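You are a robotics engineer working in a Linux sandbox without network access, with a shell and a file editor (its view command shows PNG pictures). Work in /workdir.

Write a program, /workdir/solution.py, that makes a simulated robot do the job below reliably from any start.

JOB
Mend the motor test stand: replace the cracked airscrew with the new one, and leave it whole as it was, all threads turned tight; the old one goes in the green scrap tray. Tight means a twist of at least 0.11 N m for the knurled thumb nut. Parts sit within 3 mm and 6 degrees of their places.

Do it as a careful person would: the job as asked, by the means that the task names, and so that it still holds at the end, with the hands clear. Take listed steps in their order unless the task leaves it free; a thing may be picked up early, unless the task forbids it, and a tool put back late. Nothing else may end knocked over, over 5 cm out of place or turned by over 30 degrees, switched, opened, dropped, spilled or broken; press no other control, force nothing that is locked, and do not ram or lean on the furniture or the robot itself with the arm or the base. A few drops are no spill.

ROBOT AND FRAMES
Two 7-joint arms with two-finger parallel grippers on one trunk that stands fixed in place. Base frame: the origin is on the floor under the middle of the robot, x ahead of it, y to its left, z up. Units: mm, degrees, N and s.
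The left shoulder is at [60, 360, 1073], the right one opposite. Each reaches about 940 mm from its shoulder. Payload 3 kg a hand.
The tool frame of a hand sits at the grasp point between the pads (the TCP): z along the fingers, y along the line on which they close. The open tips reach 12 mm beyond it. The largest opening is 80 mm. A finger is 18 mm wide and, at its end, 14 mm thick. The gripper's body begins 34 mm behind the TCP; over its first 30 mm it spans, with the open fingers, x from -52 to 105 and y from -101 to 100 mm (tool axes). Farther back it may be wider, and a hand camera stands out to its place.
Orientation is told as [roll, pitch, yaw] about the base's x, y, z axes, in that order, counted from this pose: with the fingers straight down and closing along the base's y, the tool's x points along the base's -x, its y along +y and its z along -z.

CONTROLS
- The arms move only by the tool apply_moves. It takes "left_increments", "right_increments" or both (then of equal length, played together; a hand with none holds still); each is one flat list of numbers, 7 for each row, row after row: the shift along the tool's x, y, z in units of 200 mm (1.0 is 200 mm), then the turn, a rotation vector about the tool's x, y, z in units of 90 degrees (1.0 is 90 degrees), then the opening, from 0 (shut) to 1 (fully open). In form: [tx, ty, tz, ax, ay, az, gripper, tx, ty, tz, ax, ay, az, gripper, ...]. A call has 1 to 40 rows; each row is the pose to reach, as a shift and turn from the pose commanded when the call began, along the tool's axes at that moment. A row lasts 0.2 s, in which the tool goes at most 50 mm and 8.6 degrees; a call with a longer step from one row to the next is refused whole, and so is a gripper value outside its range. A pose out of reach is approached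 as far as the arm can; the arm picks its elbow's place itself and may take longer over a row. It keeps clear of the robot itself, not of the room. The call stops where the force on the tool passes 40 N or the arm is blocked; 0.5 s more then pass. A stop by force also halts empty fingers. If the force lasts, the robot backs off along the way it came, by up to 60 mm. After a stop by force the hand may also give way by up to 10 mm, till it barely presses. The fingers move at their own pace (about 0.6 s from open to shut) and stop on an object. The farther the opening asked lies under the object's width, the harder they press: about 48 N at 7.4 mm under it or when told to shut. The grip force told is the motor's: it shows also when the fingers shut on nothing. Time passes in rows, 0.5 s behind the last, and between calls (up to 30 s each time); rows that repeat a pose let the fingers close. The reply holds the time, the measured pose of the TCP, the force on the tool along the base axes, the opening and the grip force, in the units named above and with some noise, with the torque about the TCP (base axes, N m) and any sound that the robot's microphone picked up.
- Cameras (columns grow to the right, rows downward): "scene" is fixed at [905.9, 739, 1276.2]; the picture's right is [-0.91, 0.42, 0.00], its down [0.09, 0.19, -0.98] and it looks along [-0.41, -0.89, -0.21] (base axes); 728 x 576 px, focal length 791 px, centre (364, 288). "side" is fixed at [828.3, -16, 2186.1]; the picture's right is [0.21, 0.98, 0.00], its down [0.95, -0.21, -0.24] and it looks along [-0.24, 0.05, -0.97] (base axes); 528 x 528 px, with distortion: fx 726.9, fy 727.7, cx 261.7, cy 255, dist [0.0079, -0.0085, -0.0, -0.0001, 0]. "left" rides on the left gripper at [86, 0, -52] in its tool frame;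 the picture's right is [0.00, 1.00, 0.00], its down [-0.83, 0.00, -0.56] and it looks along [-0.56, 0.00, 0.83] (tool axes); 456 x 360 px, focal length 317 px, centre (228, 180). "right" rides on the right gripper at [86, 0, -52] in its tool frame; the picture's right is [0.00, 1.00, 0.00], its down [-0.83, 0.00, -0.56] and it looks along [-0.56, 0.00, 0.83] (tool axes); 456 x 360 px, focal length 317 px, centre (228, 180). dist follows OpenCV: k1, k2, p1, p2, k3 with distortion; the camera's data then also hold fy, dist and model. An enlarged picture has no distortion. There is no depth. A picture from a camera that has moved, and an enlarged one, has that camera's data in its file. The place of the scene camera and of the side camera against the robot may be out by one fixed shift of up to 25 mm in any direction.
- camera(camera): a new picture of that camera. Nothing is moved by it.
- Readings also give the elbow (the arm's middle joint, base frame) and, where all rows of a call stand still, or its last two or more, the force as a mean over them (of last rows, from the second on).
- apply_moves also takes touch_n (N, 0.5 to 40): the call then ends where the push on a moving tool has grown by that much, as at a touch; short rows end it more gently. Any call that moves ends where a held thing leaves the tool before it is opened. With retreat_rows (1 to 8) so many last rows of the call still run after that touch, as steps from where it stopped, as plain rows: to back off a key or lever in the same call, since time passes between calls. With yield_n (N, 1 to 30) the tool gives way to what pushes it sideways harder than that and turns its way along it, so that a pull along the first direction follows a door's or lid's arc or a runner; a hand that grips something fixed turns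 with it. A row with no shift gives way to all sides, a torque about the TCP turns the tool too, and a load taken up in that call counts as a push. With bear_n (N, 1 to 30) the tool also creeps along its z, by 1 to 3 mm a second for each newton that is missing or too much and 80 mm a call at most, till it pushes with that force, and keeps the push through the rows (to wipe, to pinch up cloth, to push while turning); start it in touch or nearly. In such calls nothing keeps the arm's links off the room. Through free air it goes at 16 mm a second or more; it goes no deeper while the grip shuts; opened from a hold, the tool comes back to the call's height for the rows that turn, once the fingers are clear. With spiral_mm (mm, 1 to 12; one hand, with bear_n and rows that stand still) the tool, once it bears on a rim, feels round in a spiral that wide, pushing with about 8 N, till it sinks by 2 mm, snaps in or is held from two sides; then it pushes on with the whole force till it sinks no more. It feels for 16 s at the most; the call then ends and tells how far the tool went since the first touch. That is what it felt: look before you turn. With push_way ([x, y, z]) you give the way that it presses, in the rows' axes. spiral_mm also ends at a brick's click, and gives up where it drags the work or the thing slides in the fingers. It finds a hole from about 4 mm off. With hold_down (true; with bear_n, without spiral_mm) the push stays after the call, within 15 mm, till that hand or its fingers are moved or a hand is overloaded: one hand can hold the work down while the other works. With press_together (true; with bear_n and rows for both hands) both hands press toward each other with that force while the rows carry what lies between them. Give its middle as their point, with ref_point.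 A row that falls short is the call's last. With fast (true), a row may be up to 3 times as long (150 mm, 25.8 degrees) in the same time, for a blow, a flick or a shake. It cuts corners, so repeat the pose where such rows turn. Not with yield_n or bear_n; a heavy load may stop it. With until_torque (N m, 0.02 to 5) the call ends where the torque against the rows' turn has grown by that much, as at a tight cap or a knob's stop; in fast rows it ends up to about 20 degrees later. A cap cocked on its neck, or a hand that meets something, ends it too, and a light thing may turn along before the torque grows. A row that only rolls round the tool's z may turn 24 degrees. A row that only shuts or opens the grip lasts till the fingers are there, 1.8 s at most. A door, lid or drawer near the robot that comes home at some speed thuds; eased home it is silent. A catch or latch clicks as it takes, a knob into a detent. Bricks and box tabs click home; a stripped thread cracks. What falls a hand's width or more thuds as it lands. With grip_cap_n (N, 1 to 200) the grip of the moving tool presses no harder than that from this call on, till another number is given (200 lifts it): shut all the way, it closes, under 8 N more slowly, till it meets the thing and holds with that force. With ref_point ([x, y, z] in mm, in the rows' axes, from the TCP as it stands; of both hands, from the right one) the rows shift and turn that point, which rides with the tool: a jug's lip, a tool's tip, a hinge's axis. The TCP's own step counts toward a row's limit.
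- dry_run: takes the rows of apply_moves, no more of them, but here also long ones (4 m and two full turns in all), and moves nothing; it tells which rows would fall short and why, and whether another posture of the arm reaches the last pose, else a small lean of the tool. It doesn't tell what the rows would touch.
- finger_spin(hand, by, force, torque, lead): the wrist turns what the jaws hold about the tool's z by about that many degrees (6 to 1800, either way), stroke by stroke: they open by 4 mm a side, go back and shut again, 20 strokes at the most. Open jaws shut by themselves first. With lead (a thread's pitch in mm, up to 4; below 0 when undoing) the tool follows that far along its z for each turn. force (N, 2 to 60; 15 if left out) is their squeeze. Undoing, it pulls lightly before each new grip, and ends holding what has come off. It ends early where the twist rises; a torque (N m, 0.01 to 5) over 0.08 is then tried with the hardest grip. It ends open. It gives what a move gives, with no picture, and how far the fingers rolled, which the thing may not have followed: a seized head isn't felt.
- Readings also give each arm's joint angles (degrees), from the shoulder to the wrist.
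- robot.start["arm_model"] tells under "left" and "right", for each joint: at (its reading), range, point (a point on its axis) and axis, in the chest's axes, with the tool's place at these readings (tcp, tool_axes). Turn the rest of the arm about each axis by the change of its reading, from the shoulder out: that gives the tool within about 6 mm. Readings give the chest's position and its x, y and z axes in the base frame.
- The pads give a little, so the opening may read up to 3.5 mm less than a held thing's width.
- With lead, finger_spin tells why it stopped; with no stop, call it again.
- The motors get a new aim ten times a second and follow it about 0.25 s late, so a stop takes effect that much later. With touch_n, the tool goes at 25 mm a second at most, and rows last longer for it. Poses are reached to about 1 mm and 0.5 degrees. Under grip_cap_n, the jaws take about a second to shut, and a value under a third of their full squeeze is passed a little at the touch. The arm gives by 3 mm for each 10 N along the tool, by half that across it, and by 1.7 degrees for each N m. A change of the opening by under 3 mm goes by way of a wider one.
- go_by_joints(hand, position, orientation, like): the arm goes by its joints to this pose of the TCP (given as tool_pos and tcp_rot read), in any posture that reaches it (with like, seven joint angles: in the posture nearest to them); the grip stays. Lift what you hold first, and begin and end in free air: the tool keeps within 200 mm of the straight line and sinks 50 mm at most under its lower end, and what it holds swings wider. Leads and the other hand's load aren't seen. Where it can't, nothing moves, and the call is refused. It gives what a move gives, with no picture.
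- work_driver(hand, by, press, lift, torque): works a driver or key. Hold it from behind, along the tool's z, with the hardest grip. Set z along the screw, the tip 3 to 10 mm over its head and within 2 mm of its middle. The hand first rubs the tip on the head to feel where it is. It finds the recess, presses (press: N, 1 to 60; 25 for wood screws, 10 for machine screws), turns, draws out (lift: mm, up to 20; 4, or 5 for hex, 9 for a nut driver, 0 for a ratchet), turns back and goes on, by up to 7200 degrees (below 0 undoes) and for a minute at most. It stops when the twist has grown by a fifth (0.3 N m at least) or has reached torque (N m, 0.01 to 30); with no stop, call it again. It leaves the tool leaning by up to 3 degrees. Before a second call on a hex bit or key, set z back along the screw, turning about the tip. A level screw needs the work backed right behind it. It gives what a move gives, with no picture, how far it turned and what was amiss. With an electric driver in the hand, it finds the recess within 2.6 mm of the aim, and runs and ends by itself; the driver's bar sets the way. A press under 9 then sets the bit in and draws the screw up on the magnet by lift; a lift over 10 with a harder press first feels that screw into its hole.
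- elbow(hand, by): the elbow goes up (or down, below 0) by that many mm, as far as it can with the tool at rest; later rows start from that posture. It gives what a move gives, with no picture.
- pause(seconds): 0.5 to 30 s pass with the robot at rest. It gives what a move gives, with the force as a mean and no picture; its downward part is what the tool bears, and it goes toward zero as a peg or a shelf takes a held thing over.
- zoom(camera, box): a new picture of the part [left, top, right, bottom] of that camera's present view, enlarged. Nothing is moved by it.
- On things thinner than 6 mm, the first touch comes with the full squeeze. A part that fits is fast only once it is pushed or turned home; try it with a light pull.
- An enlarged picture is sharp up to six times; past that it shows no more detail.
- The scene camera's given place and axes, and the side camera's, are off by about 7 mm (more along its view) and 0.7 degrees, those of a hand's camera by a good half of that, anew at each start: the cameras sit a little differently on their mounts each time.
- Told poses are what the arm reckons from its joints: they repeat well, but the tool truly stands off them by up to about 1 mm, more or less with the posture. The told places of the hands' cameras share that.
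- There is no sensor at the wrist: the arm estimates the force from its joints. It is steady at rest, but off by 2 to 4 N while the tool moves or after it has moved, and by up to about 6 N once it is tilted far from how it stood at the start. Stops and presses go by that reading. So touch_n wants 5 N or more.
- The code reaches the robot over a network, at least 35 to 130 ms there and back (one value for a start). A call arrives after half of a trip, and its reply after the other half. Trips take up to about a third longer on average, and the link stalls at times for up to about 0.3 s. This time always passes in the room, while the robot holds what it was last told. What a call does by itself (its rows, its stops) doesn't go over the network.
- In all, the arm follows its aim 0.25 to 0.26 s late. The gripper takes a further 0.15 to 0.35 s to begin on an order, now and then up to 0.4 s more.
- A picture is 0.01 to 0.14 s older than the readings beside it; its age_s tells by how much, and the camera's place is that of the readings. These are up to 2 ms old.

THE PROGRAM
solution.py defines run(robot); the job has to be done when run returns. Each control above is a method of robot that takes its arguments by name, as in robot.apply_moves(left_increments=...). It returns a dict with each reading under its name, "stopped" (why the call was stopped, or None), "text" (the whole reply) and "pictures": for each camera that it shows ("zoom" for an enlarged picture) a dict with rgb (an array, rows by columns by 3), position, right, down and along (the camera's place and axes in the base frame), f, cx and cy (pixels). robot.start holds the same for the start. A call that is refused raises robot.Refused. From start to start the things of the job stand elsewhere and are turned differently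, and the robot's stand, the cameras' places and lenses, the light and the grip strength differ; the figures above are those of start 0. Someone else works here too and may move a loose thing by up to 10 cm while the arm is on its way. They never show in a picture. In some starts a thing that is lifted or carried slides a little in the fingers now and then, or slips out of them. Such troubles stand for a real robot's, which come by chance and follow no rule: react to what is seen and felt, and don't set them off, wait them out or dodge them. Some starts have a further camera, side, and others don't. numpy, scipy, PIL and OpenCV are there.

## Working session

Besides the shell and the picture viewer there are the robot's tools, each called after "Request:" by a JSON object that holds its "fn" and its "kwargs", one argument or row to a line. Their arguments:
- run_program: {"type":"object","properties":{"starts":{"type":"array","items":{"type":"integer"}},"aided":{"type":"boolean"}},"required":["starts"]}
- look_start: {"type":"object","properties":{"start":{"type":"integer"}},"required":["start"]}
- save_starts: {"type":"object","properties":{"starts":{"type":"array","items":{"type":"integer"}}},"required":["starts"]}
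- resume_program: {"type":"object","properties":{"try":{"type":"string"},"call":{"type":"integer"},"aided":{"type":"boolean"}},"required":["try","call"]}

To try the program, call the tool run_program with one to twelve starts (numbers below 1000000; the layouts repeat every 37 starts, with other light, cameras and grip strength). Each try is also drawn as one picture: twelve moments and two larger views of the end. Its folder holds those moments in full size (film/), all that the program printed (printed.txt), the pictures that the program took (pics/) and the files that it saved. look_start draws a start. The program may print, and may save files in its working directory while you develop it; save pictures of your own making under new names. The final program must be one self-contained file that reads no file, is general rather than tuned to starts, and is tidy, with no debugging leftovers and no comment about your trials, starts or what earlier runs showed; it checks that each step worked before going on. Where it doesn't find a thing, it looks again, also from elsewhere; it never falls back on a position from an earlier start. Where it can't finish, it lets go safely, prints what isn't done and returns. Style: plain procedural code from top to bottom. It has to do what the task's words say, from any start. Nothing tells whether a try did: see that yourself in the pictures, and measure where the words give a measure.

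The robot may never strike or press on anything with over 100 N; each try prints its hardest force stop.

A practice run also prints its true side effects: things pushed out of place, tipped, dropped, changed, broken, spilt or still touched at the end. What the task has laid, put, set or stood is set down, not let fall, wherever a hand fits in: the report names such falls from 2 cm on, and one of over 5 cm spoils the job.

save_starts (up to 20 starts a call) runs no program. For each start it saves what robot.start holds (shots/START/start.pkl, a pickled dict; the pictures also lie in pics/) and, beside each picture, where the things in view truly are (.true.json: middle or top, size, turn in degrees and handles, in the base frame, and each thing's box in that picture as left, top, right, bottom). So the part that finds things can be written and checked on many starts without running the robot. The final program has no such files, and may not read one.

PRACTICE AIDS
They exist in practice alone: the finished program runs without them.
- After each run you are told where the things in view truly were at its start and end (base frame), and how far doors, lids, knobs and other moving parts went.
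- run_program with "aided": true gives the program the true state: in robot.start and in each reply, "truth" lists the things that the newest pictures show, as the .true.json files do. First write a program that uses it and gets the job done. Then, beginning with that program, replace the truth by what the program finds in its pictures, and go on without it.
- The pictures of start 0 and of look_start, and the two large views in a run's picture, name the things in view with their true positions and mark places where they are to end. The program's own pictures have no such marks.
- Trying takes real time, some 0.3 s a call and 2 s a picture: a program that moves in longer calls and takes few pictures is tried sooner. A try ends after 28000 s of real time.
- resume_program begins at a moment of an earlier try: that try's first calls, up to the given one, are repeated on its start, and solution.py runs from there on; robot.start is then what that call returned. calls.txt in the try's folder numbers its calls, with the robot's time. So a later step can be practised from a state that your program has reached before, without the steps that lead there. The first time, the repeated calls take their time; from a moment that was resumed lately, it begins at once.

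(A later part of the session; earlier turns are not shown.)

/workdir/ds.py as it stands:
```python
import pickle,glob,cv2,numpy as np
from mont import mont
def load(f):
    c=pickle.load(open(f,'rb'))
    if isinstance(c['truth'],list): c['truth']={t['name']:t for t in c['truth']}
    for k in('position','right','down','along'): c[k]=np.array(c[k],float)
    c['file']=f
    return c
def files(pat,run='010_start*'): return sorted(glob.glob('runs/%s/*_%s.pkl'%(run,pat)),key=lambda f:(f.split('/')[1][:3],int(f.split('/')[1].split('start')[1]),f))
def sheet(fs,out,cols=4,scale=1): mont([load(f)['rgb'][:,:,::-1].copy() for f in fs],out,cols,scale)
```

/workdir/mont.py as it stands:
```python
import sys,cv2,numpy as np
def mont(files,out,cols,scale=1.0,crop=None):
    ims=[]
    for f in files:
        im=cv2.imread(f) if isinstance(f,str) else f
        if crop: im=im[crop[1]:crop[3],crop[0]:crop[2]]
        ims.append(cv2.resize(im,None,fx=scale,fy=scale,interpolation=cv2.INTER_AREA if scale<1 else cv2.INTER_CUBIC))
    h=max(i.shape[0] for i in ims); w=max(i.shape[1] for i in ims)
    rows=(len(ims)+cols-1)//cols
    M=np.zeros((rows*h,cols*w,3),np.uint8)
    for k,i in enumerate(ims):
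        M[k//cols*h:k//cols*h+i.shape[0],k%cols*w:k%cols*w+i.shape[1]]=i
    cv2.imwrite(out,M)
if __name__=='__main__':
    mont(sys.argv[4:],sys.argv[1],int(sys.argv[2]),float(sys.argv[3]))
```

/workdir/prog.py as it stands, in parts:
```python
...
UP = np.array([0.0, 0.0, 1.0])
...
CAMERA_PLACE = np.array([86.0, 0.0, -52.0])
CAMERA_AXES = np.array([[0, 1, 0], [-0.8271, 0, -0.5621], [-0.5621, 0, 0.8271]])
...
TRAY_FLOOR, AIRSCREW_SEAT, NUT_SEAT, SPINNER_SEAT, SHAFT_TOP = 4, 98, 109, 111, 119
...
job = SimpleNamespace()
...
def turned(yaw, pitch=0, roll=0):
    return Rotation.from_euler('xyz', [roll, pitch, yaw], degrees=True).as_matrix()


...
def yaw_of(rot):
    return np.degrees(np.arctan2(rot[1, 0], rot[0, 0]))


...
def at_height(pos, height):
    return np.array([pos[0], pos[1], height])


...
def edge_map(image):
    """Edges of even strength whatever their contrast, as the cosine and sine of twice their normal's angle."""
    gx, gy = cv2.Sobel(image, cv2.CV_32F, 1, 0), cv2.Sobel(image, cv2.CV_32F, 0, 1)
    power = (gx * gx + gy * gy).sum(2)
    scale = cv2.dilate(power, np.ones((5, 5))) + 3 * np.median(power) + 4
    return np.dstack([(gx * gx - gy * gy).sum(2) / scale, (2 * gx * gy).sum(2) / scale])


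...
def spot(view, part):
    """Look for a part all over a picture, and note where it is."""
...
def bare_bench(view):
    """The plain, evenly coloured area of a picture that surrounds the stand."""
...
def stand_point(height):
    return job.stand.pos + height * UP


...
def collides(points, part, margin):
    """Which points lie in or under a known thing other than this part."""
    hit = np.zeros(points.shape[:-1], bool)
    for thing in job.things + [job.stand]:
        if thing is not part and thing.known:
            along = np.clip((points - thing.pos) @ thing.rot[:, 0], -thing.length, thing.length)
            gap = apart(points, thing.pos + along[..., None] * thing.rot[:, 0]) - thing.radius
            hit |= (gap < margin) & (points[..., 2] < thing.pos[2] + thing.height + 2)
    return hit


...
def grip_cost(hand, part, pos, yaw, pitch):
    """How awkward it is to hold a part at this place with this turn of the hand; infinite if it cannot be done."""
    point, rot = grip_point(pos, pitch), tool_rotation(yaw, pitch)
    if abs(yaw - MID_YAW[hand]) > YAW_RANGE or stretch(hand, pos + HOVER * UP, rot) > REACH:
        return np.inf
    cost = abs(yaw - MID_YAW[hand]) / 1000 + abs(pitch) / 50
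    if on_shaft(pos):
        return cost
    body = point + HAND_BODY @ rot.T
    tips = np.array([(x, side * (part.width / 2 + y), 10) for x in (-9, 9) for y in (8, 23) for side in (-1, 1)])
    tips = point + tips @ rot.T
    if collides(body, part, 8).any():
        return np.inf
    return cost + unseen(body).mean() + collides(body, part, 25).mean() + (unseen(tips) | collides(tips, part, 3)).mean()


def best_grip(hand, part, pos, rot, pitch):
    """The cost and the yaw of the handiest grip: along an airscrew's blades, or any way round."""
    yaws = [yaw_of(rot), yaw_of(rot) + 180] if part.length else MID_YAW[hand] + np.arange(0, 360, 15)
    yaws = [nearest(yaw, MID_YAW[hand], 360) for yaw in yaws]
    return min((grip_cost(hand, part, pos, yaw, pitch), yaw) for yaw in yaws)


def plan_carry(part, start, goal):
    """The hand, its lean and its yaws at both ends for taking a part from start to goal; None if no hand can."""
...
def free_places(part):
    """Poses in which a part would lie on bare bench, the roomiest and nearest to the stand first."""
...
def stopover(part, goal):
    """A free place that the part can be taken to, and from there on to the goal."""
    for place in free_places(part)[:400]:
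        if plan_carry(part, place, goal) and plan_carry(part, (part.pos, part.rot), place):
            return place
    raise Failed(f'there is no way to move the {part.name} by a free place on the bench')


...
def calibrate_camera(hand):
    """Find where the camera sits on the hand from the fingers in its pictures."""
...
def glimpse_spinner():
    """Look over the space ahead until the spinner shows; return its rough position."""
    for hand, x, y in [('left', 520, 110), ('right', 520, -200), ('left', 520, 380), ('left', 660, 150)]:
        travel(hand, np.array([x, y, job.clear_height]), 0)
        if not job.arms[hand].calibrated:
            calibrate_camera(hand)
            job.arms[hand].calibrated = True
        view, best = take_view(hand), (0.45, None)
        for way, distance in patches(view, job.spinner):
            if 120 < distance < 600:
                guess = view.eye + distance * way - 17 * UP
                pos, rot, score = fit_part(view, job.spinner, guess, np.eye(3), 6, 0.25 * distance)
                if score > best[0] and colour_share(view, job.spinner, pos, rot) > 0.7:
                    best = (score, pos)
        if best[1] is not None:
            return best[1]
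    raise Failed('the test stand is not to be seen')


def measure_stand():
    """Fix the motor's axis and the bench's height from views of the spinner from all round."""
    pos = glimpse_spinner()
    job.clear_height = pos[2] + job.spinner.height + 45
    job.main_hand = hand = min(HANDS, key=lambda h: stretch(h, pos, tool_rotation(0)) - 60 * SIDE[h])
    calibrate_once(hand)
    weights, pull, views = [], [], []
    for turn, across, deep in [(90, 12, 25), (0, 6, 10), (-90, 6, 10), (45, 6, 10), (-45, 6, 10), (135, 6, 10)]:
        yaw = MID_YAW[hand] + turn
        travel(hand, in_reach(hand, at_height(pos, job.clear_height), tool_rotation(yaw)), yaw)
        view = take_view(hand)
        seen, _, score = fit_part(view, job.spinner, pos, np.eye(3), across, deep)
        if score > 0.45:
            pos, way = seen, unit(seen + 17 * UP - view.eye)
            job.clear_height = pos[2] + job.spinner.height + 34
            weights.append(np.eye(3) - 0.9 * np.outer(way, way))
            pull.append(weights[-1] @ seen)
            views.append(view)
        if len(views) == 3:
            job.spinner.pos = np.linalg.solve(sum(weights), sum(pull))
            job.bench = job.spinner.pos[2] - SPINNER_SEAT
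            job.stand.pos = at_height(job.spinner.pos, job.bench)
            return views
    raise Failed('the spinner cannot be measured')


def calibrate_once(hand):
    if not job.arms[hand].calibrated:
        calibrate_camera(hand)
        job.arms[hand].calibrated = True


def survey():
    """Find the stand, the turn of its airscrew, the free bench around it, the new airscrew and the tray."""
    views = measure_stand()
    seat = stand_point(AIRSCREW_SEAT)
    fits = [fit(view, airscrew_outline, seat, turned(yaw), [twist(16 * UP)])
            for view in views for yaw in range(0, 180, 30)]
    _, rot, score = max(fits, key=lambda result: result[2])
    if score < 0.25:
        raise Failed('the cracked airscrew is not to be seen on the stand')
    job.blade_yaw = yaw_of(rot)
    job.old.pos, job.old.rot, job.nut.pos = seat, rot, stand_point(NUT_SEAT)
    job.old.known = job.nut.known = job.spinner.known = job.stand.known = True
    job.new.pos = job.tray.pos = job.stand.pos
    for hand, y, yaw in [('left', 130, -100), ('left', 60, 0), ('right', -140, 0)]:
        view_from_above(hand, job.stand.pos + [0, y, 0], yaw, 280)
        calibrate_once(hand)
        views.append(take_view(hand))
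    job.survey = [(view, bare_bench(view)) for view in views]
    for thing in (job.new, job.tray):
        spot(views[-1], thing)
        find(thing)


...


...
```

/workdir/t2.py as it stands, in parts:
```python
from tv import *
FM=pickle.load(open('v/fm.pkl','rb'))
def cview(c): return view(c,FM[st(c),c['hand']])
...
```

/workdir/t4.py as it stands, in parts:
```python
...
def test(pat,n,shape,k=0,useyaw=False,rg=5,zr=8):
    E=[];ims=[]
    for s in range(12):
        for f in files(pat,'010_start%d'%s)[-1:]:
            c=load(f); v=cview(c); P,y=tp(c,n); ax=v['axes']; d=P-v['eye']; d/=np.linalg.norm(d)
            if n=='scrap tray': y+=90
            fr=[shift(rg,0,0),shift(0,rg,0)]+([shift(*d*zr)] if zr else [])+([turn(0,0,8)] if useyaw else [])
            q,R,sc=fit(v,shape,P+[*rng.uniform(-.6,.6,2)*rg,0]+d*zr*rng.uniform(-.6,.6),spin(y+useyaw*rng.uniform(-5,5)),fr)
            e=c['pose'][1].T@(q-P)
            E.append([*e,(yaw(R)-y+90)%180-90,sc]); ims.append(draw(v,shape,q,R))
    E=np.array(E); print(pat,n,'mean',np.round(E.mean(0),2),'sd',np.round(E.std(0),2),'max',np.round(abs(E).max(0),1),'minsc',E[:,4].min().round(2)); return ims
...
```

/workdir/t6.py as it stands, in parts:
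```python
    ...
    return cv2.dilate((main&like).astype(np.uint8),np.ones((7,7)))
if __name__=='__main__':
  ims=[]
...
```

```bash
    places = free_places(spinner)
    hand = fetch(spinner, places[0]).hand
    set_aside(hand, places)
    return True


def take_off_nut():
    nut, hand = job.nut, job.main_hand
    find(nut)
    if not on_shaft(nut.pos):
        return True
    if not hover(hand, nut, MID_YAW[hand]):
        return False
    point = grip_point(at_height(job.stand.pos, max(nut.pos[2], job.bench + NUT_SEAT)), 0)
    if not reach_down(hand, nut, point, MID_YAW[hand]):
        return False
    stay(hand, grip_cap_n=200)
    for by, force in [(-360, 30)] + [(-1080, 15)] * 4:
        if 'come off' in turn_nut(hand, by, force, 0.4):
            lift(hand, nut)
            set_aside(hand, free_places(nut))
            return True
        go(hand, at_height(point, tcp(hand)[2]), within=1)
    return False


def scrap_old_airscrew():
    old, tray = job.old, job.tray
    find(tray)
    plan = fetch(old, (tray.pos + TRAY_FLOOR * UP, tray.rot))
    hand = plan.hand
    for _ in range(4):
        floor = tray.pos + TRAY_FLOOR * UP
        cost, yaw = best_grip(hand, old, floor, tray.rot, plan.pitch)
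        if cost == np.inf:
            break
        rot = tool_rotation(yaw, plan.pitch)
        back = 0 if plan.pitch else 55
        travel(hand, in_reach(hand, floor + back * rot[:, 0] + 25 * rot[:, 1] + 180 * UP, rot), yaw, plan.pitch)
        if not spot(take_view(hand), tray):
            break
        if apart(tray.pos, floor) < 10:
            yaw = nearest(yaw_of(tray.rot), yaw, 180)
            if set_down(hand, tray.pos + TRAY_FLOOR * UP, yaw, opening=8):
                return confirm(take_view(hand), old) and lies_in_tray(old)
    set_aside(hand, free_places(old))
    return False


def lies_in_tray(part):
    tips = (part.pos + np.outer([-89, 89], part.rot[:, 0]) - job.tray.pos) @ job.tray.rot
    return (np.abs(tips) < [108, 34, 10]).all()


def fit_new_airscrew():
    new = job.new
    plan = fetch(new, (stand_point(new.seat), turned(job.blade_yaw)))
    hand = plan.hand
    if not slide_on(hand, new, plan.put_yaw, 10):
        set_aside(hand, free_places(new))
        return False
    error = nearest(wrist_yaw(hand) + held_airscrew(hand)[1] - job.blade_yaw, 0, 180)
    if abs(error) > 1.5:
        move(hand, tcp(hand) + 2 * UP, wrist_yaw(hand) - error, step=1)
        move(hand, tcp(hand) - 5 * UP, step=1, touch_n=5)
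    let_go(hand, 16)
    new.pos, new.rot = stand_point(new.seat), turned(job.blade_yaw)
    return is_seated(hand, new) and abs(nearest(yaw_of(new.rot) - job.blade_yaw, 0, 180)) < 3.5


def is_seated(hand, part):
    """Look at a part on the shaft from above: is it down on its seat?"""
    go(hand, stand_point(part.seat + HOVER))
    view = take_view(hand)
    part.pos = stand_point(part.seat + 1)
    freedoms = [shift(7 * UP), shift(1.5 * view.axes[0])] + ([twist(8 * UP)] if part.length else [])
    part.pos, part.rot, score = fit(view, part.outline, part.pos, part.rot, freedoms)
    part.known = score > 0.8 * part.least_score
    return part.known and abs(part.pos[2] - job.bench - part.seat) < 1.8


def fit_nut():
    nut, hand = job.nut, job.main_hand
    find(nut)
    if on_shaft(nut.pos):
        if not hover(hand, nut, MID_YAW[hand]):
            return False
        if not reach_down(hand, nut, grip_point(at_height(job.stand.pos, nut.pos[2] + 2.5), 0), MID_YAW[hand]):
            return False
    else:
        plan = fetch(nut, (stand_point(nut.seat), np.eye(3)))
        hand = plan.hand
        if not slide_on(hand, nut, plan.put_yaw, 8):
            set_aside(hand, free_places(nut))
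            return False
    stay(hand, grip_cap_n=200)
    for _ in range(5):
        stop = turn_nut(hand, 900, 15, TIGHT)
        if stop:
            break
        go(hand, grip_point(stand_point(nut.seat + 3), 0), step=5, within=1)
    nut.rot = np.eye(3)
    return is_seated(hand, nut) and 'torque asked for' in stop


def fit_spinner():
    spinner = job.spinner
    plan = fetch(spinner, (stand_point(spinner.seat), np.eye(3)))
    job.heard = ''
    if not slide_on(plan.hand, spinner, plan.put_yaw, 14):
        set_aside(plan.hand, free_places(spinner))
        return False
    job.clear_height = job.bench + SPINNER_SEAT + spinner.height + 34
    let_go(plan.hand, 18)
    return is_seated(plan.hand, spinner) and 'snap' in job.heard


def persist(step):
    """Do a step until its own check passes, picking up again whatever slips."""
    for _ in range(6):
        try:
            if step():
                return
        except Slipped as slip:
            print(f'The {slip} slipped from the fingers.')
    raise Failed('it did not work in six goes')


def withdraw():
    """Set down whatever is still held and take both hands away."""
    for hand in HANDS:
        try:
            if job.arms[hand].held:
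                set_aside(hand, free_places(job.arms[hand].held))
        except (Failed, Slipped, job.robot.Refused) as trouble:
            print(f'The {hand} hand could not set its load down: {trouble}')
        try:
            if not job.arms[hand].resting:
                rest(hand)
        except (Failed, Slipped, job.robot.Refused) as trouble:
            print(f'The {hand} hand could not withdraw: {trouble}')


def thing(name, **facts):
    """Seen from above, a thing covers radius around a line that runs length either way along its x."""
    return SimpleNamespace(**{**dict(name=name, length=0, pos=None, rot=np.eye(3), known=False, decoys=[]), **facts})


def begin(robot):
    job.robot, job.reply, job.heard, job.clear_height = robot, robot.start, '', 1200.0
    job.arms = {hand: SimpleNamespace(yaw=wrist_yaw(hand), pitch=0, opening=80, held=None, resting=False,
                                      camera=CAMERA_PLACE, calibrated=False) for hand in HANDS}
    airscrew = dict(outline=airscrew_outline, guesses=airscrew_guesses, least_score=0.42,
                    radius=14, length=76, height=11, width=18, seat=AIRSCREW_SEAT, play=5)
    job.old, job.new = thing('cracked airscrew', **airscrew), thing('new airscrew', **airscrew)
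    job.spinner = thing('spinner', outline=spinner_outline, guesses=round_guesses, colour=is_red, least_score=0.42,
                        radius=14, height=37, width=27, seat=SPINNER_SEAT, play=7)
    job.nut = thing('thumb nut', outline=nut_outline, guesses=round_guesses, colour=is_brass, least_score=0.33,
                    radius=10, height=14, width=18.7, seat=NUT_SEAT, play=14)
    job.tray = thing('scrap tray', outline=tray_outline, guesses=tray_guesses, least_score=0.15,
                     radius=42, length=72, height=25)
    job.stand = thing('stand', radius=42, height=SHAFT_TOP)
    job.things = [job.old, job.new, job.spinner, job.nut, job.tray]


def run(robot):
    begin(robot)
    steps = [('find the stand, the new airscrew and the tray', lambda: survey() or True),
             ('take the spinner off', take_off_spinner),
             ('take the thumb nut off', take_off_nut),
             ('lay the cracked airscrew in the scrap tray', scrap_old_airscrew),
             ('fit the new airscrew', fit_new_airscrew),
             ('screw the thumb nut tight', fit_nut),
             ('push the spinner on', fit_spinner)]
    try:
        while steps:
            persist(steps[0][1])
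            steps.pop(0)
        print('The stand is mended.')
    except (Failed, robot.Refused) as trouble:
        print(f'Stopped: {trouble}. Not done: ' + '; '.join(name for name, _ in steps) + '.')
    withdraw()
E
cat > dev.py <<'E'


# ================= development logging (not part of the final program)
import pickle as _pk, traceback as _tb, time as _tm
_log = open('log.txt', 'w', buffering=1)
_n = [0]
np.set_printoptions(suppress=True, precision=1, linewidth=200)
def _say(*a): print(*a, file=_log)
def _desc(a):
    if isinstance(a, SimpleNamespace):
        if hasattr(a, 'name'): return a.name
        if hasattr(a, 'rgb'): return 'view%d' % getattr(a, 'n', -1)
        return str({k: (round(float(v), 2) if not isinstance(v, str) else v) for k, v in vars(a).items()})
    if isinstance(a, np.ndarray): return str(a) if a.ndim == 1 else 'R(%.1f,%.2f)' % (yaw_of(a), a[2, 2])
    if isinstance(a, (tuple, list)): return '(' + ','.join(_desc(x) for x in a[:3]) + ')'
    if isinstance(a, float): return '%.2f' % a
    return getattr(a, '__name__', str(a))
def _wrap(name, before=False):
    f = globals()[name]
    def g(*a, **k):
        if before: _say('>>', name, *map(_desc, a))
        r = f(*a, **k)
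        parts = [x for x in a if isinstance(x, SimpleNamespace) and hasattr(x, 'name')]
        _say('  <', name, *([] if before else map(_desc, a)), '->', _desc(r), *['@%s %s' % (_desc(p.pos), _desc(p.rot)) for p in parts if p.pos is not None and name != 'fit_part'])
        return r
    g.__name__ = name
    globals()[name] = g
for _f in 'fit_part colour_share spot confirm held_airscrew is_seated stopover calibrate_camera'.split(): _wrap(_f)
for _f in 'pick set_down slide_on fetch take_off_spinner take_off_nut scrap_old_airscrew fit_new_airscrew fit_nut fit_spinner'.split(): _wrap(_f, True)
_order = order
def order(hand, control, **k):
    try: return _order(hand, control, **k)
    finally:
        r = job.reply
        extra = [l[:130] for l in r['text'].split('\n') if not l.startswith(('left', 'right', 't:', 'chest', 'stops so'))]
        held = job.arms[hand].held
        tr = [(t['centre'], t['yaw'], t['tilt']) for t in r.get('truth', []) if held and held.name in t['name']]
        _say('    ', hand[0], r['t'], r[hand + '_tool_pos'], r[hand + '_tcp_rot'], 'F', r[hand + '_contact_force'], 'o', r[hand + '_opening'], 'g', r[hand + '_grip_force'],
             {a: b for a, b in k.items() if 'incr' not in a} or '', extra or '', tr or '')
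_take = take_view
def take_view(hand):
    v = _take(hand); _n[0] += 1; v.n = _n[0]
    d = dict(vars(v)); d.pop('edges'); d['rgb'] = v.rgb.round().astype(np.uint8); d['pose'] = pose(hand); d['hand'] = hand; d['opening'] = job.reply[hand + '_opening']
    d['bench'] = getattr(job, 'bench', None); d['stand'] = job.stand.pos
    _pk.dump(d, open('view%03d.pkl' % v.n, 'wb')); _say('   view', v.n, hand)
    return v
_run = run
def run(robot):
    t = _tm.time()
    try: _run(robot)
    except Exception: print(_tb.format_exc()[-900:])
    _say('END', job.stand.pos, getattr(job, 'blade_yaw', None), {h: job.arms[h].camera for h in HANDS})
    print('t', job.reply['t'], 'real', round(_tm.time() - t), 'views', _n[0])
E
cat > build.sh <<'E'
cat prog.py dev.py > solution.py
E
python3 -c "
import pickle; s=pickle.load(open('shots/0/start.pkl','rb')); print(list(s.keys())); print(s['chest position'] if 'chest position' in s else '')"; python3 -m pyflakes prog.py; python3 -c "import scipy; print(scipy.__version__)"
```

```text
['stopped', 'text', 't', 'left_tool_pos', 'left_tcp_rot', 'left_contact_force', 'left_torque', 'left_opening', 'left_grip_force', 'left_joint angles', 'left_elbow', 'right_tool_pos', 'right_tcp_rot', 'right_contact_force', 'right_torque', 'right_opening', 'right_grip_force', 'right_joint angles', 'right_elbow', 'chest position', 'chest axes', 'pictures', 'arm_model']
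[-0.1, -0.0, 1073.1]
1.16.1
python3.13: No module named pyflakes
```

```bash
cd /workdir; cat > off.py <<'E'
import pickle,time,numpy as np,cv2
from ds import *
import prog as P
from prog import *
np.set_printoptions(suppress=True,precision=1,linewidth=200)
FM=pickle.load(open('v/fm.pkl','rb'))
def st(c): return int(c['file'].split('start')[1].split('/')[0])
def mk(c):
    p,R=c['pose']; rgb=cv2.GaussianBlur(c['rgb'].astype(np.float32),(0,0),1)
    return SimpleNamespace(rgb=rgb,edges=edge_map(rgb),eye=p+R@(CAMERA_PLACE+FM[st(c),c['hand']]),axes=CAMERA_AXES@R.T,f=c['f'],centre=np.array([c['cx'],c['cy']])-.5)
def setup(s):
    begin(SimpleNamespace(start=pickle.load(open('shots/0/start.pkl','rb'))))
    cs=[load(files(p,'010_start%d'%s)[0]) for p in ('over','cal','overR')]
    X,Y=cs[0]['truth']['spinner']['centre'][:2]
    job.bench=868.; job.stand.pos=np.array([X,Y,868.]); job.stand.known=True; job.main_hand='left'; job.blade_yaw=-65
    job.survey=[(mk(c),bare_bench(mk(c))) for c in cs]
    job.old.pos=stand_point(98); job.old.rot=turned(-65); job.old.known=True
    job.spinner.pos=stand_point(111); job.nut.pos=stand_point(109)
    return cs
if __name__=='__main__':
  for s in (0,1,2,3,5,6,8,9,10,11):
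    cs=setup(s); o=job.stand.pos; v=job.survey[-1][0]; t=time.time()
    print(s,o,spot(v,job.new),job.new.pos-o,spot(v,job.tray),job.tray.pos-o,round(yaw_of(job.tray.rot)),np.array(cs[-1]['truth']['scrap tray']['centre'])-o)
    for part in (job.spinner,job.nut):
        for k,pl in enumerate(free_places(part)):
            g=best_grip('left',part,*pl,0)
            if g[0]<np.inf: break
        print('   ',part.name,k,pl[0]-o,np.round(g,2)); part.pos=pl[0]; part.known=True
    for part,goal in ((job.old,(job.tray.pos+4*UP,job.tray.rot)),(job.new,(stand_point(98),turned(-65)))):
        pl=plan_carry(part,(part.pos,part.rot),goal)
        if not pl:
            so=stopover(part,goal); print('    via',so[0]-o,round(yaw_of(so[1])),plan_carry(part,(part.pos,part.rot),so)); pl=plan_carry(part,so,goal)
        print('   ',part.name,pl); part.pos,part.rot=goal
    print('    time',time.time()-t)
E
python3 off.py 2>&1 | sed 's/np.float64//g; s/namespace//; s/\([0-9]\.[0-9][0-9]\)[0-9]*/\1/g'
```

```text
0 [610. 155. 868.] True [ -13.6 -135.6   18.1] True [  83.5 -234.2    0. ] 180 [  87. -233.   12.]
    spinner 13 [-90. 110.   0.] [  0.3 -35. ]
    thumb nut 0 [-10. 130.   0.] [   0.7 -110. ]
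    cracked airscrew (cost=(1.79), hand='left', pitch=0, pick_yaw=(-65.0), put_yaw=(0.0))
Traceback (most recent call last):
  File "/workdir/off.py", line 32, in <module>
    so=stopover(part,goal); print('    via',so[0]-o,round(yaw_of(so[1])),plan_carry(part,(part.pos,part.rot),so)); pl=plan_carry(part,so,goal)
  File "/workdir/prog.py", line 565, in stopover
    raise Failed(f'there is no way to move the {part.name} by a free place on the bench')
prog.Failed: there is no way to move the new airscrew by a free place on the bench
```

```bash
cd /workdir; python3 - <<'E'
s=open('prog.py').read()
s=s.replace("for thing in job.things + [job.stand]:","for thing in job.things + [job.stand, job.motor]:")
s=s.replace("job.stand = thing('stand', radius=42, height=SHAFT_TOP)","job.stand, job.motor = thing('stand', radius=40, height=59), thing('motor', radius=21, height=SHAFT_TOP)")
s=s.replace("job.stand.pos = at_height(job.spinner.pos, job.bench)","job.stand.pos = job.motor.pos = at_height(job.spinner.pos, job.bench)")
s=s.replace("job.spinner.known = job.stand.known = True","job.spinner.known = job.stand.known = job.motor.known = True")
s=s.replace("if collides(body, part, 8).any():","if collides(body, part, 7).any():")
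s=s.replace("""        if not job.arms[hand].calibrated:
            calibrate_camera(hand)
            job.arms[hand].calibrated = True
        view, best""","""        calibrate_once(hand)
        view, best""")
open('prog.py','w').write(s)
E
sed -i 's/job.stand.known=True;/job.stand.known=True; job.motor.pos=job.stand.pos; job.motor.known=True;/' off.py
python3 off.py 2>&1 | sed 's/np.float64//g; s/namespace//; s/\([0-9]\.[0-9][0-9]\)[0-9]*/\1/g'; sh build.sh
```

```text
0 [610. 155. 868.] True [ -13.6 -135.6   18.1] True [  83.5 -234.2    0. ] 180 [  87. -233.   12.]
    spinner 13 [-90. 110.   0.] [  0.3 -35. ]
    thumb nut 0 [-10. 130.   0.] [   0.7 -110. ]
    cracked airscrew (cost=(1.79), hand='left', pitch=0, pick_yaw=(-65.0), put_yaw=(0.0))
    new airscrew (cost=(0.45), hand='left', pitch=0, pick_yaw=(0.0), put_yaw=(-65.0))
    time 1.86
1 [710.  55. 868.] True [ -15.1 -135.8   20.4] True [  67.7 -221.7    0. ] 3 [  73. -220.   12.]
    spinner 8 [  0. 130.   0.] [  0.3 -80. ]
    thumb nut 13 [-90. 110.   0.] [  0.3 -35. ]
    cracked airscrew (cost=(2.29), hand='right', pitch=0, pick_yaw=(115.0), put_yaw=(183.46))
    new airscrew (cost=(0.35), hand='left', pitch=0, pick_yaw=(-0.70), put_yaw=(-65.0))
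    time 2.64
2 [710.  55. 868.] True [ -11.9 -135.2   21.8] True [  32.9 -222.     0. ] -180 [  32. -223.   12.]
    spinner 0 [  0. 130.   0.] [  0.3 -80. ]
    thumb nut 15 [-80. 120.   0.] [  0.2 -50. ]
    cracked airscrew (cost=(2.36), hand='right', pitch=0, pick_yaw=(115.0), put_yaw=(180.41))
    new airscrew (cost=(0.65), hand='left', pitch=0, pick_yaw=(0.35), put_yaw=(-65.0))
    time 1.73
3 [610. 105. 868.] True [ -14.  -134.3   20.3] True [  17.8 -204.3    0. ] 1 [  20. -207.   12.]
    spinner 15 [  0. 130.   0.] [  0.3 -80. ]
    thumb nut 13 [100. 120.   0.] [ 0.4 -5. ]
    cracked airscrew (cost=(1.55), hand='left', pitch=0, pick_yaw=(-65.0), put_yaw=(1.35))
    new airscrew (cost=(1.05), hand='left', pitch=0, pick_yaw=(0.0), put_yaw=(-65.0))
    time 1.72
5 [660.   5. 868.] True [ -13.6 -135.4   20.4] True [ -19.3 -235.9    0. ] 175 [ -18. -237.   12.]
    spinner 0 [  0. 130.   0.] [  0.2 -80. ]
    thumb nut 6 [ 90. 110.   0.] [  0.3 -95. ]
    cracked airscrew (cost=(2.41), hand='right', pitch=0, pick_yaw=(115.0), put_yaw=(175.02))
    new airscrew (cost=(0.47), hand='left', pitch=0, pick_yaw=(0.0), put_yaw=(-65.0))
    time 1.82
6 [710. 205. 868.] True [ -11.6 -137.4   21.9] True [  -4.2 -247.7    0. ] 177 [  -5. -246.   12.]
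    spinner 16 [-80. 120.   0.] [  0.4 -50. ]
    thumb nut 4 [  0. 130.   0.] [  0.7 -80. ]
    cracked airscrew (cost=(1.84), hand='left', pitch=0, pick_yaw=(-65.0), put_yaw=(-3.07))
    new airscrew (cost=(0.45), hand='left', pitch=0, pick_yaw=(-0.35), put_yaw=(-65.0))
    time 1.55
8 [760. 155. 868.] True [ -12.8 -137.5   24.3] True [  91.  -217.6    0. ] -178 [  86. -209.   12.]
    spinner 5 [-10. 130.   0.] [   0.6 -110. ]
    thumb nut 15 [-90. 110.   0.] [  0.3 -35. ]
Traceback (most recent call last):
  File "/workdir/off.py", line 32, in <module>
    so=stopover(part,goal); print('    via',so[0]-o,round(yaw_of(so[1])),plan_carry(part,(part.pos,part.rot),so)); pl=plan_carry(part,so,goal)
  File "/workdir/prog.py", line 565, in stopover
    raise Failed(f'there is no way to move the {part.name} by a free place on the bench')
prog.Failed: there is no way to move the cracked airscrew by a free place on the bench
```

```bash
cd /workdir && ls && wc -l prog.py dev.py && sed -n 1,330p prog.py
```

```text
aided.py
build.sh
cal1.py
cal2.py
chk.py
dev.py
ds.py
dump.py
e1.py
e2.py
e3.py
e4.py
e5.py
e6.py
g1.py
lib.py
mk.sh
mont.py
off.py
omap.py
pics
prog.py
runs
shots
solution.py
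start0
t2.py
t3.py
t4.py
t5.py
t6.py
tv.py
v
vis.py
  999 prog.py
   53 dev.py
 1052 total
"""Mend the motor test stand: change the cracked airscrew for the new one.

The spinner and the thumb nut come off and are stood on the bench, the old airscrew goes into the
scrap tray, and the new airscrew, the nut and the spinner go on.  Things are found by laying their
outlines over the edges in the hand cameras' pictures.  Units are mm, degrees and N; the position
of a part is the middle of its underside.
"""
import itertools
from types import SimpleNamespace

import cv2
import numpy as np
from scipy import ndimage
from scipy.spatial.transform import Rotation

UP = np.array([0.0, 0.0, 1.0])

# The robot
HANDS = ('left', 'right')
SIDE = {'left': 1, 'right': -1}
MID_YAW = {'left': -65, 'right': 80}    # the wrist turns YAW_RANGE either way from here
YAW_RANGE = 150
REACH = 705                             # shoulder to wrist, a little short of a straight arm
CAMERA_PLACE = np.array([86.0, 0.0, -52.0])
CAMERA_AXES = np.array([[0, 1, 0], [-0.8271, 0, -0.5621], [-0.5621, 0, 0.8271]])
HAND_BODY = np.array([(x, y, -34) for x in (-32, 0, 32) for y in range(-100, 101, 20)]
                     + [(x, y, -34) for x in (-52, 55, 80, 105) for y in (-20, 20)], float)
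GRIP_HEIGHT = 13.5                      # of the TCP over the underside of a held part
HOVER = 65                              # of the TCP over a part for a close look

# The parts: profiles as (radius, height), the edge of one blade, and heights over the bench
SPINNER = [(14.1, 0), (14.05, 14), (13.35, 18), (12.4, 22), (10.8, 26), (8.7, 30), (6.4, 33), (3.9, 35.5), (0.3, 37)]
NUT = [(9.85, 1), (9.85, 14)]
BLADE = [(10, 5.7, 3.9), (15, 6.3, 3.8), (21, 9.5, 2.8), (28, 11.9, 2), (38, 10.9, 1.8), (50, 7.5, 2.7),
         (65, 3.4, 4.1), (80, 1.2, 4.8), (88.5, 0, 6.7), (85.6, -6.5, 7.5), (81.3, -10.5, 7.7), (76, -12.6, 7.8),
         (65, -13.2, 8.3), (50, -12.6, 9.2), (35, -10.9, 9.5), (22, -9.1, 8.8), (11, -6.8, 7.1)]
TRAY_RIM = np.array([(107.5, 37.5, 25), (-107.5, 37.5, 25), (-107.5, -37.5, 25), (107.5, -37.5, 25), (107.5, 37.5, 25)])
TRAY_FLOOR, AIRSCREW_SEAT, NUT_SEAT, SPINNER_SEAT, SHAFT_TOP = 4, 98, 109, 111, 119
THREAD_PITCH = 1.0
TIGHT = 0.2                             # N m, with a margin over the 0.11 that is asked for

job = SimpleNamespace()


class Failed(Exception):
    """A step cannot be finished."""


class Slipped(Exception):
    """The held part has left the fingers."""


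# ---------------------------------------------------------------- geometry and outlines

def turned(yaw, pitch=0, roll=0):
    return Rotation.from_euler('xyz', [roll, pitch, yaw], degrees=True).as_matrix()


def tool_rotation(yaw, pitch=0, roll=0):
    return turned(yaw, pitch, roll) @ np.diag([-1.0, 1.0, -1.0])


def yaw_of(rot):
    return np.degrees(np.arctan2(rot[1, 0], rot[0, 0]))


def nearest(angle, to, period):
    """The angle, shifted by whole periods to lie nearest to another."""
    return (angle - to + period / 2) % period - period / 2 + to


def unit(vector):
    return vector / np.linalg.norm(vector)


def apart(a, b):
    """Level distance between two points."""
    return np.linalg.norm((a - b)[..., :2], axis=-1)


def at_height(pos, height):
    return np.array([pos[0], pos[1], height])


def plan_grid(middle, half, cell):
    steps = np.arange(-half, half + cell / 2, cell)
    return middle + np.stack([*np.meshgrid(steps, steps), np.zeros((len(steps), len(steps)))], -1)


def ring(radius, height, count=48):
    angle = np.linspace(0, 2 * np.pi, count + 1)
    return np.stack([radius * np.cos(angle), radius * np.sin(angle), np.full(count + 1, height)], 1)


def strokes(points, length):
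    """A polyline cut into pieces of about that length."""
    points = np.asarray(points, float)
    way = np.append(0, np.cumsum(np.linalg.norm(np.diff(points, axis=0), axis=1)))
    marks = np.linspace(0, way[-1], max(2, int(way[-1] / length) + 1))
    cuts = np.stack([np.interp(marks, way, column) for column in points.T], 1)
    return np.stack([cuts[:-1], cuts[1:]], 1)


def silhouette(profile, eye):
    """The contour of a convex turned body as seen from eye."""
    cloud = np.concatenate([ring(radius, height) for radius, height in profile])
    local = (cloud - eye) @ np.linalg.svd((cloud.mean(0) - eye)[None])[2].T
    hull = cv2.convexHull((1000 * local[:, 1:] / local[:, :1]).astype(np.float32), returnPoints=False)[:, 0]
    return strokes(cloud[np.append(hull, hull[0])], 1)


def spinner_outline(eye):
    return silhouette(SPINNER, eye)


def nut_outline(eye):
    face = 14 if eye[2] > 7 else 1
    return np.concatenate([silhouette(NUT, eye), strokes(ring(9.85, face), 1), strokes(ring(3.1, face), 0.5)])


def airscrew_outline(eye):
    blade, face = strokes(BLADE, 3), 11 if eye[2] > 5 else 0
    return np.concatenate([blade, blade * [-1, -1, 1], strokes(ring(9, face), 2), strokes(ring(3.2, face), 1.5)])


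def tray_outline(eye):
    return np.concatenate([strokes(TRAY_RIM, 6), strokes(TRAY_RIM - np.sign(TRAY_RIM) * [3.5, 3.5, 0], 6)])


def finger_outline(opening):
    """The edges of both fingers that face the hand's camera, in the tool frame."""
    edges = [[(9, 0.5, 10.4), (9, 14.3, 10.4)], [(9, 9.2, 10), (9, 9.2, -5)], [(9, 14.3, 10), (9, 14.3, -5)],
             [(9, 0, -4.9), (9, 8, -4.9)], [(9, 8.5, -5), (1, 8.5, -5)], [(9, 15.5, -5), (9, 18.3, -9.5)]]
    finger = np.concatenate([strokes(edge, 1) for edge in edges]) + [0, opening / 2, 0]
    return np.concatenate([finger, finger * [1, -1, 1]])


# ---------------------------------------------------------------- pictures

def edge_map(image):
    """Edges of even strength whatever their contrast, as the cosine and sine of twice their normal's angle."""
    gx, gy = cv2.Sobel(image, cv2.CV_32F, 1, 0), cv2.Sobel(image, cv2.CV_32F, 0, 1)
    power = (gx * gx + gy * gy).sum(2)
    scale = cv2.dilate(power, np.ones((5, 5))) + 3 * np.median(power) + 4
    return np.dstack([(gx * gx - gy * gy).sum(2) / scale, (2 * gx * gy).sum(2) / scale])


def edge_codes(ends):
    """What edge_map holds along strokes with these ends."""
    step = ends[:, 1] - ends[:, 0]
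    angle = 2 * np.arctan2(step[:, 0], -step[:, 1])
    return np.stack([np.cos(angle), np.sin(angle)], 1).astype(np.float32)


def take_view(hand):
    picture = job.robot.camera(camera=hand)['pictures'][hand]
    pos, rot = pose(hand)
    rgb = cv2.GaussianBlur(np.asarray(picture['rgb'], np.float32), (0, 0), 1)
    return SimpleNamespace(rgb=rgb, edges=edge_map(rgb), eye=pos + rot @ job.arms[hand].camera, axes=CAMERA_AXES @ rot.T,
                           f=picture['f'], centre=np.array([picture['cx'], picture['cy']]) - 0.5)


def project(view, points):
    local = (points - view.eye) @ view.axes.T
    return view.centre + view.f * local[..., :2] / np.maximum(local[..., 2:], 1)


def ray(view, pixel):
    return unit(np.append((np.asarray(pixel) - view.centre) / view.f, 1) @ view.axes)


def on_level(view, way, height):
    """Where a ray from the camera comes down to that height."""
    return view.eye + way * (height - view.eye[2]) / min(way[2], -0.05)


def sample(image, pixels):
    """The image at these pixels, zero outside it."""
    rows = pixels.reshape(-1, pixels.shape[-2], 2).astype(np.float32)
    return cv2.remap(image, rows, None, cv2.INTER_LINEAR).reshape(pixels.shape[:-1] + image.shape[2:])


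def shift(way):
    return np.append(way, [0, 0, 0])


def twist(way):
    return np.append([0, 0, 0], way)


def displaced(pos, rot, motion):
    return pos + motion[:3], Rotation.from_rotvec(np.radians(motion[3:])).as_matrix() @ rot


def fit(view, outline, pos, rot, freedoms):
    """Move an outline within its freedoms onto a picture's edges, coarse to fine: position, rotation, score."""
    freedoms, step = np.array(freedoms, float), 2.0
    while True:
        lines = outline((view.eye - pos) @ rot)
        ends = project(view, pos + lines @ rot.T)
        inside = ((ends > 0) & (ends < view.rgb.shape[1::-1])).all((1, 2))
        if inside.mean() < 0.3:
            return pos, rot, 0.0
        middles, ends = lines[inside].mean(1), ends[inside]
        pixels = ends.mean(1)
        nudged = [displaced(pos, rot, motion / 10) for motion in freedoms]
        flows = 10 * np.array([project(view, p + middles @ r.T) - pixels for p, r in nudged])
        spans = np.sqrt((flows ** 2).sum(2).mean(1))
        while np.prod(2 * np.ceil(spans / step) + 1) > 12000:
            step *= 1.25
        counts = np.ceil(spans / step - 0.2).clip(1).astype(int)
        grid = np.array(list(itertools.product(*[np.linspace(-1, 1, 2 * n + 1) for n in counts])), np.float32)
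        edges = view.edges if step < 1.5 else cv2.GaussianBlur(view.edges, (0, 0), step / 2)
        found = sample(edges, pixels.astype(np.float32) + np.tensordot(grid, flows.astype(np.float32), 1))
        scores = found.reshape(len(grid), -1) @ edge_codes(ends).ravel() / len(ends)
        pos, rot = displaced(pos, rot, grid[scores.argmax()] @ freedoms)
        if step < 0.3:
            return pos, rot, float(scores.max())
        freedoms *= np.minimum(0.7, 1.5 / counts)[:, None]
        step /= 2


def fit_part(view, part, pos, rot, across, deep):
    """Fit a level part, free by so much across the bench and along the line of sight."""
    freedoms = [shift([across, 0, 0]), shift([0, across, 0])]
    if deep:
        freedoms.append(shift(deep * unit(pos - view.eye)))
    if part.length:
        freedoms.append(twist([0, 0, max(5, across)]))
    return fit(view, part.outline, pos, rot, freedoms)


def is_red(rgb):
    red, green, blue = np.moveaxis(rgb, -1, 0)
    return (red > 1.45 * np.maximum(green, blue) + 4) & (np.abs(green - blue) < 0.22 * red)


def is_brass(rgb):
    tint = np.median((rgb + 1) / (rgb.mean(2, keepdims=True) + 1), (0, 1))
    red, green, blue = np.moveaxis(rgb / tint, -1, 0)
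    return (blue < 0.72 * green - 1) & (green > 0.68 * red) & (green < 1.05 * red)


def is_green(rgb):
    red, green, blue = np.moveaxis(rgb, -1, 0)
    return (green > 1.4 * red + 2) & (green > 1.1 * blue)


def colour_share(view, part, pos, rot):
    """How much of what a round part would cover in the picture has that part's colour."""
    pixels = project(view, pos + part.outline((view.eye - pos) @ rot)[:, 0] @ rot.T)
    middle = pixels.mean(0)
    inner = np.stack([middle + share * (pixels - middle) for share in (0.4, 0.6, 0.8)])
    return sample(part.colour(view.rgb).astype(np.float32), inner).mean()


def patches(view, part):
    """For each patch of a round part's colour: its direction, and how far off the part would be to look so big."""
    mask = cv2.morphologyEx(part.colour(view.rgb).astype(np.uint8), cv2.MORPH_OPEN, np.ones((3, 3)))
    _, _, stats, middles = cv2.connectedComponentsWithStats(ndimage.binary_fill_holes(mask).astype(np.uint8))
    face = 2.6 * part.radius ** 2 + 0.5 * part.radius * part.height
    return [(ray(view, middle), view.f * np.sqrt(face / area))
            for middle, area in zip(middles[1:], stats[1:, cv2.CC_STAT_AREA]) if area > 40]


def round_guesses(view, part):
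    """Where a nut or spinner may be: on the bench behind a patch of its colour, or on the shaft."""
    guesses = [(stand_point(part.seat + 3), np.eye(3))]
    for way, distance in patches(view, part):
        middle = on_level(view, way, job.bench + part.height / 2)
        if 0.6 < distance / np.linalg.norm(middle - view.eye) < 1.8:
            guesses.append((at_height(middle, job.bench), np.eye(3)))
    return guesses


def airscrew_guesses(view, part):
    """The best matches of an airscrew's outline in the picture, laid flat just over the bench."""
    cell, half, yaws = 1.5, 62, np.arange(0, 180, 3)
    grid = plan_grid(on_level(view, view.axes[2], job.bench + 15), 300, cell)
    pixels = project(view, grid)
    seen = cv2.erode(sample(np.ones(view.rgb.shape[:2], np.float32), pixels), np.ones((5, 5))) > 0.99
    edges = cv2.GaussianBlur(edge_map(sample(view.rgb, pixels)) * seen[..., None], (0, 0), 1.3).astype(np.float32)
    edges = cv2.copyMakeBorder(edges, half, half, half, half, cv2.BORDER_CONSTANT)
    matches = []
    for yaw in yaws:
        ends = (airscrew_outline(100 * UP) @ turned(yaw).T)[..., :2] / cell + half
        columns, rows = ends.mean(1).round().astype(int).T
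        pattern = np.zeros((2 * half + 1, 2 * half + 1, 2), np.float32)
        pattern[rows, columns] = edge_codes(ends)
        matches.append(cv2.matchTemplate(edges, pattern, cv2.TM_CCORR))
    best, which = np.max(matches, 0), np.argmax(matches, 0)
    guesses = [(stand_point(part.seat + 5), turned(job.blade_yaw))]
    for _ in range(8):
        row, column = np.unravel_index(best.argmax(), best.shape)
        guesses.append((grid[row, column] - 6 * UP, turned(yaws[which[row, column]])))
        cv2.circle(best, (int(column), int(row)), 12, 0, -1)
    return guesses


def tray_guesses(view, tray):
    """Green areas of the tray's size."""
    cell = 3
    grid = plan_grid(on_level(view, view.axes[2], job.bench + tray.height), 360, cell)
    green = sample(is_green(view.rgb).astype(np.uint8), project(view, grid))
    green = cv2.morphologyEx(green, cv2.MORPH_CLOSE, np.ones((13, 13)))
    guesses = []
    for contour in cv2.findContours(green, cv2.RETR_EXTERNAL, cv2.CHAIN_APPROX_SIMPLE)[0]:
        middle, (first, second), yaw = cv2.minAreaRect(contour)
        if 195 < cell * max(first, second) < 260 and 60 < cell * min(first, second) < 110:
            pos = grid[0, 0] + [cell * middle[0], cell * middle[1], -tray.height]
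            guesses.append((pos, turned(yaw if first > second else yaw + 90)))
    return guesses


def spot(view, part):
    """Look for a part all over a picture, and note where it is."""
    elsewhere = part.decoys + [other.pos for other in job.things
                               if other is not part and other.outline is part.outline and other.known]
    best = part.least_score
    for pos, rot in part.guesses(view, part):
        across, deep = (10, 0) if part is job.tray else (6, 25)
        pos, rot, score = fit_part(view, part, pos, rot, across, deep)
        if (score > best and all(np.linalg.norm(pos - other) > 15 for other in elsewhere)
                and (part.length or colour_share(view, part, pos, rot) > 0.5)):
            best, part.pos, part.rot = score, pos, rot
    part.known = best > part.least_score
    return part.known


def confirm(view, part):
```

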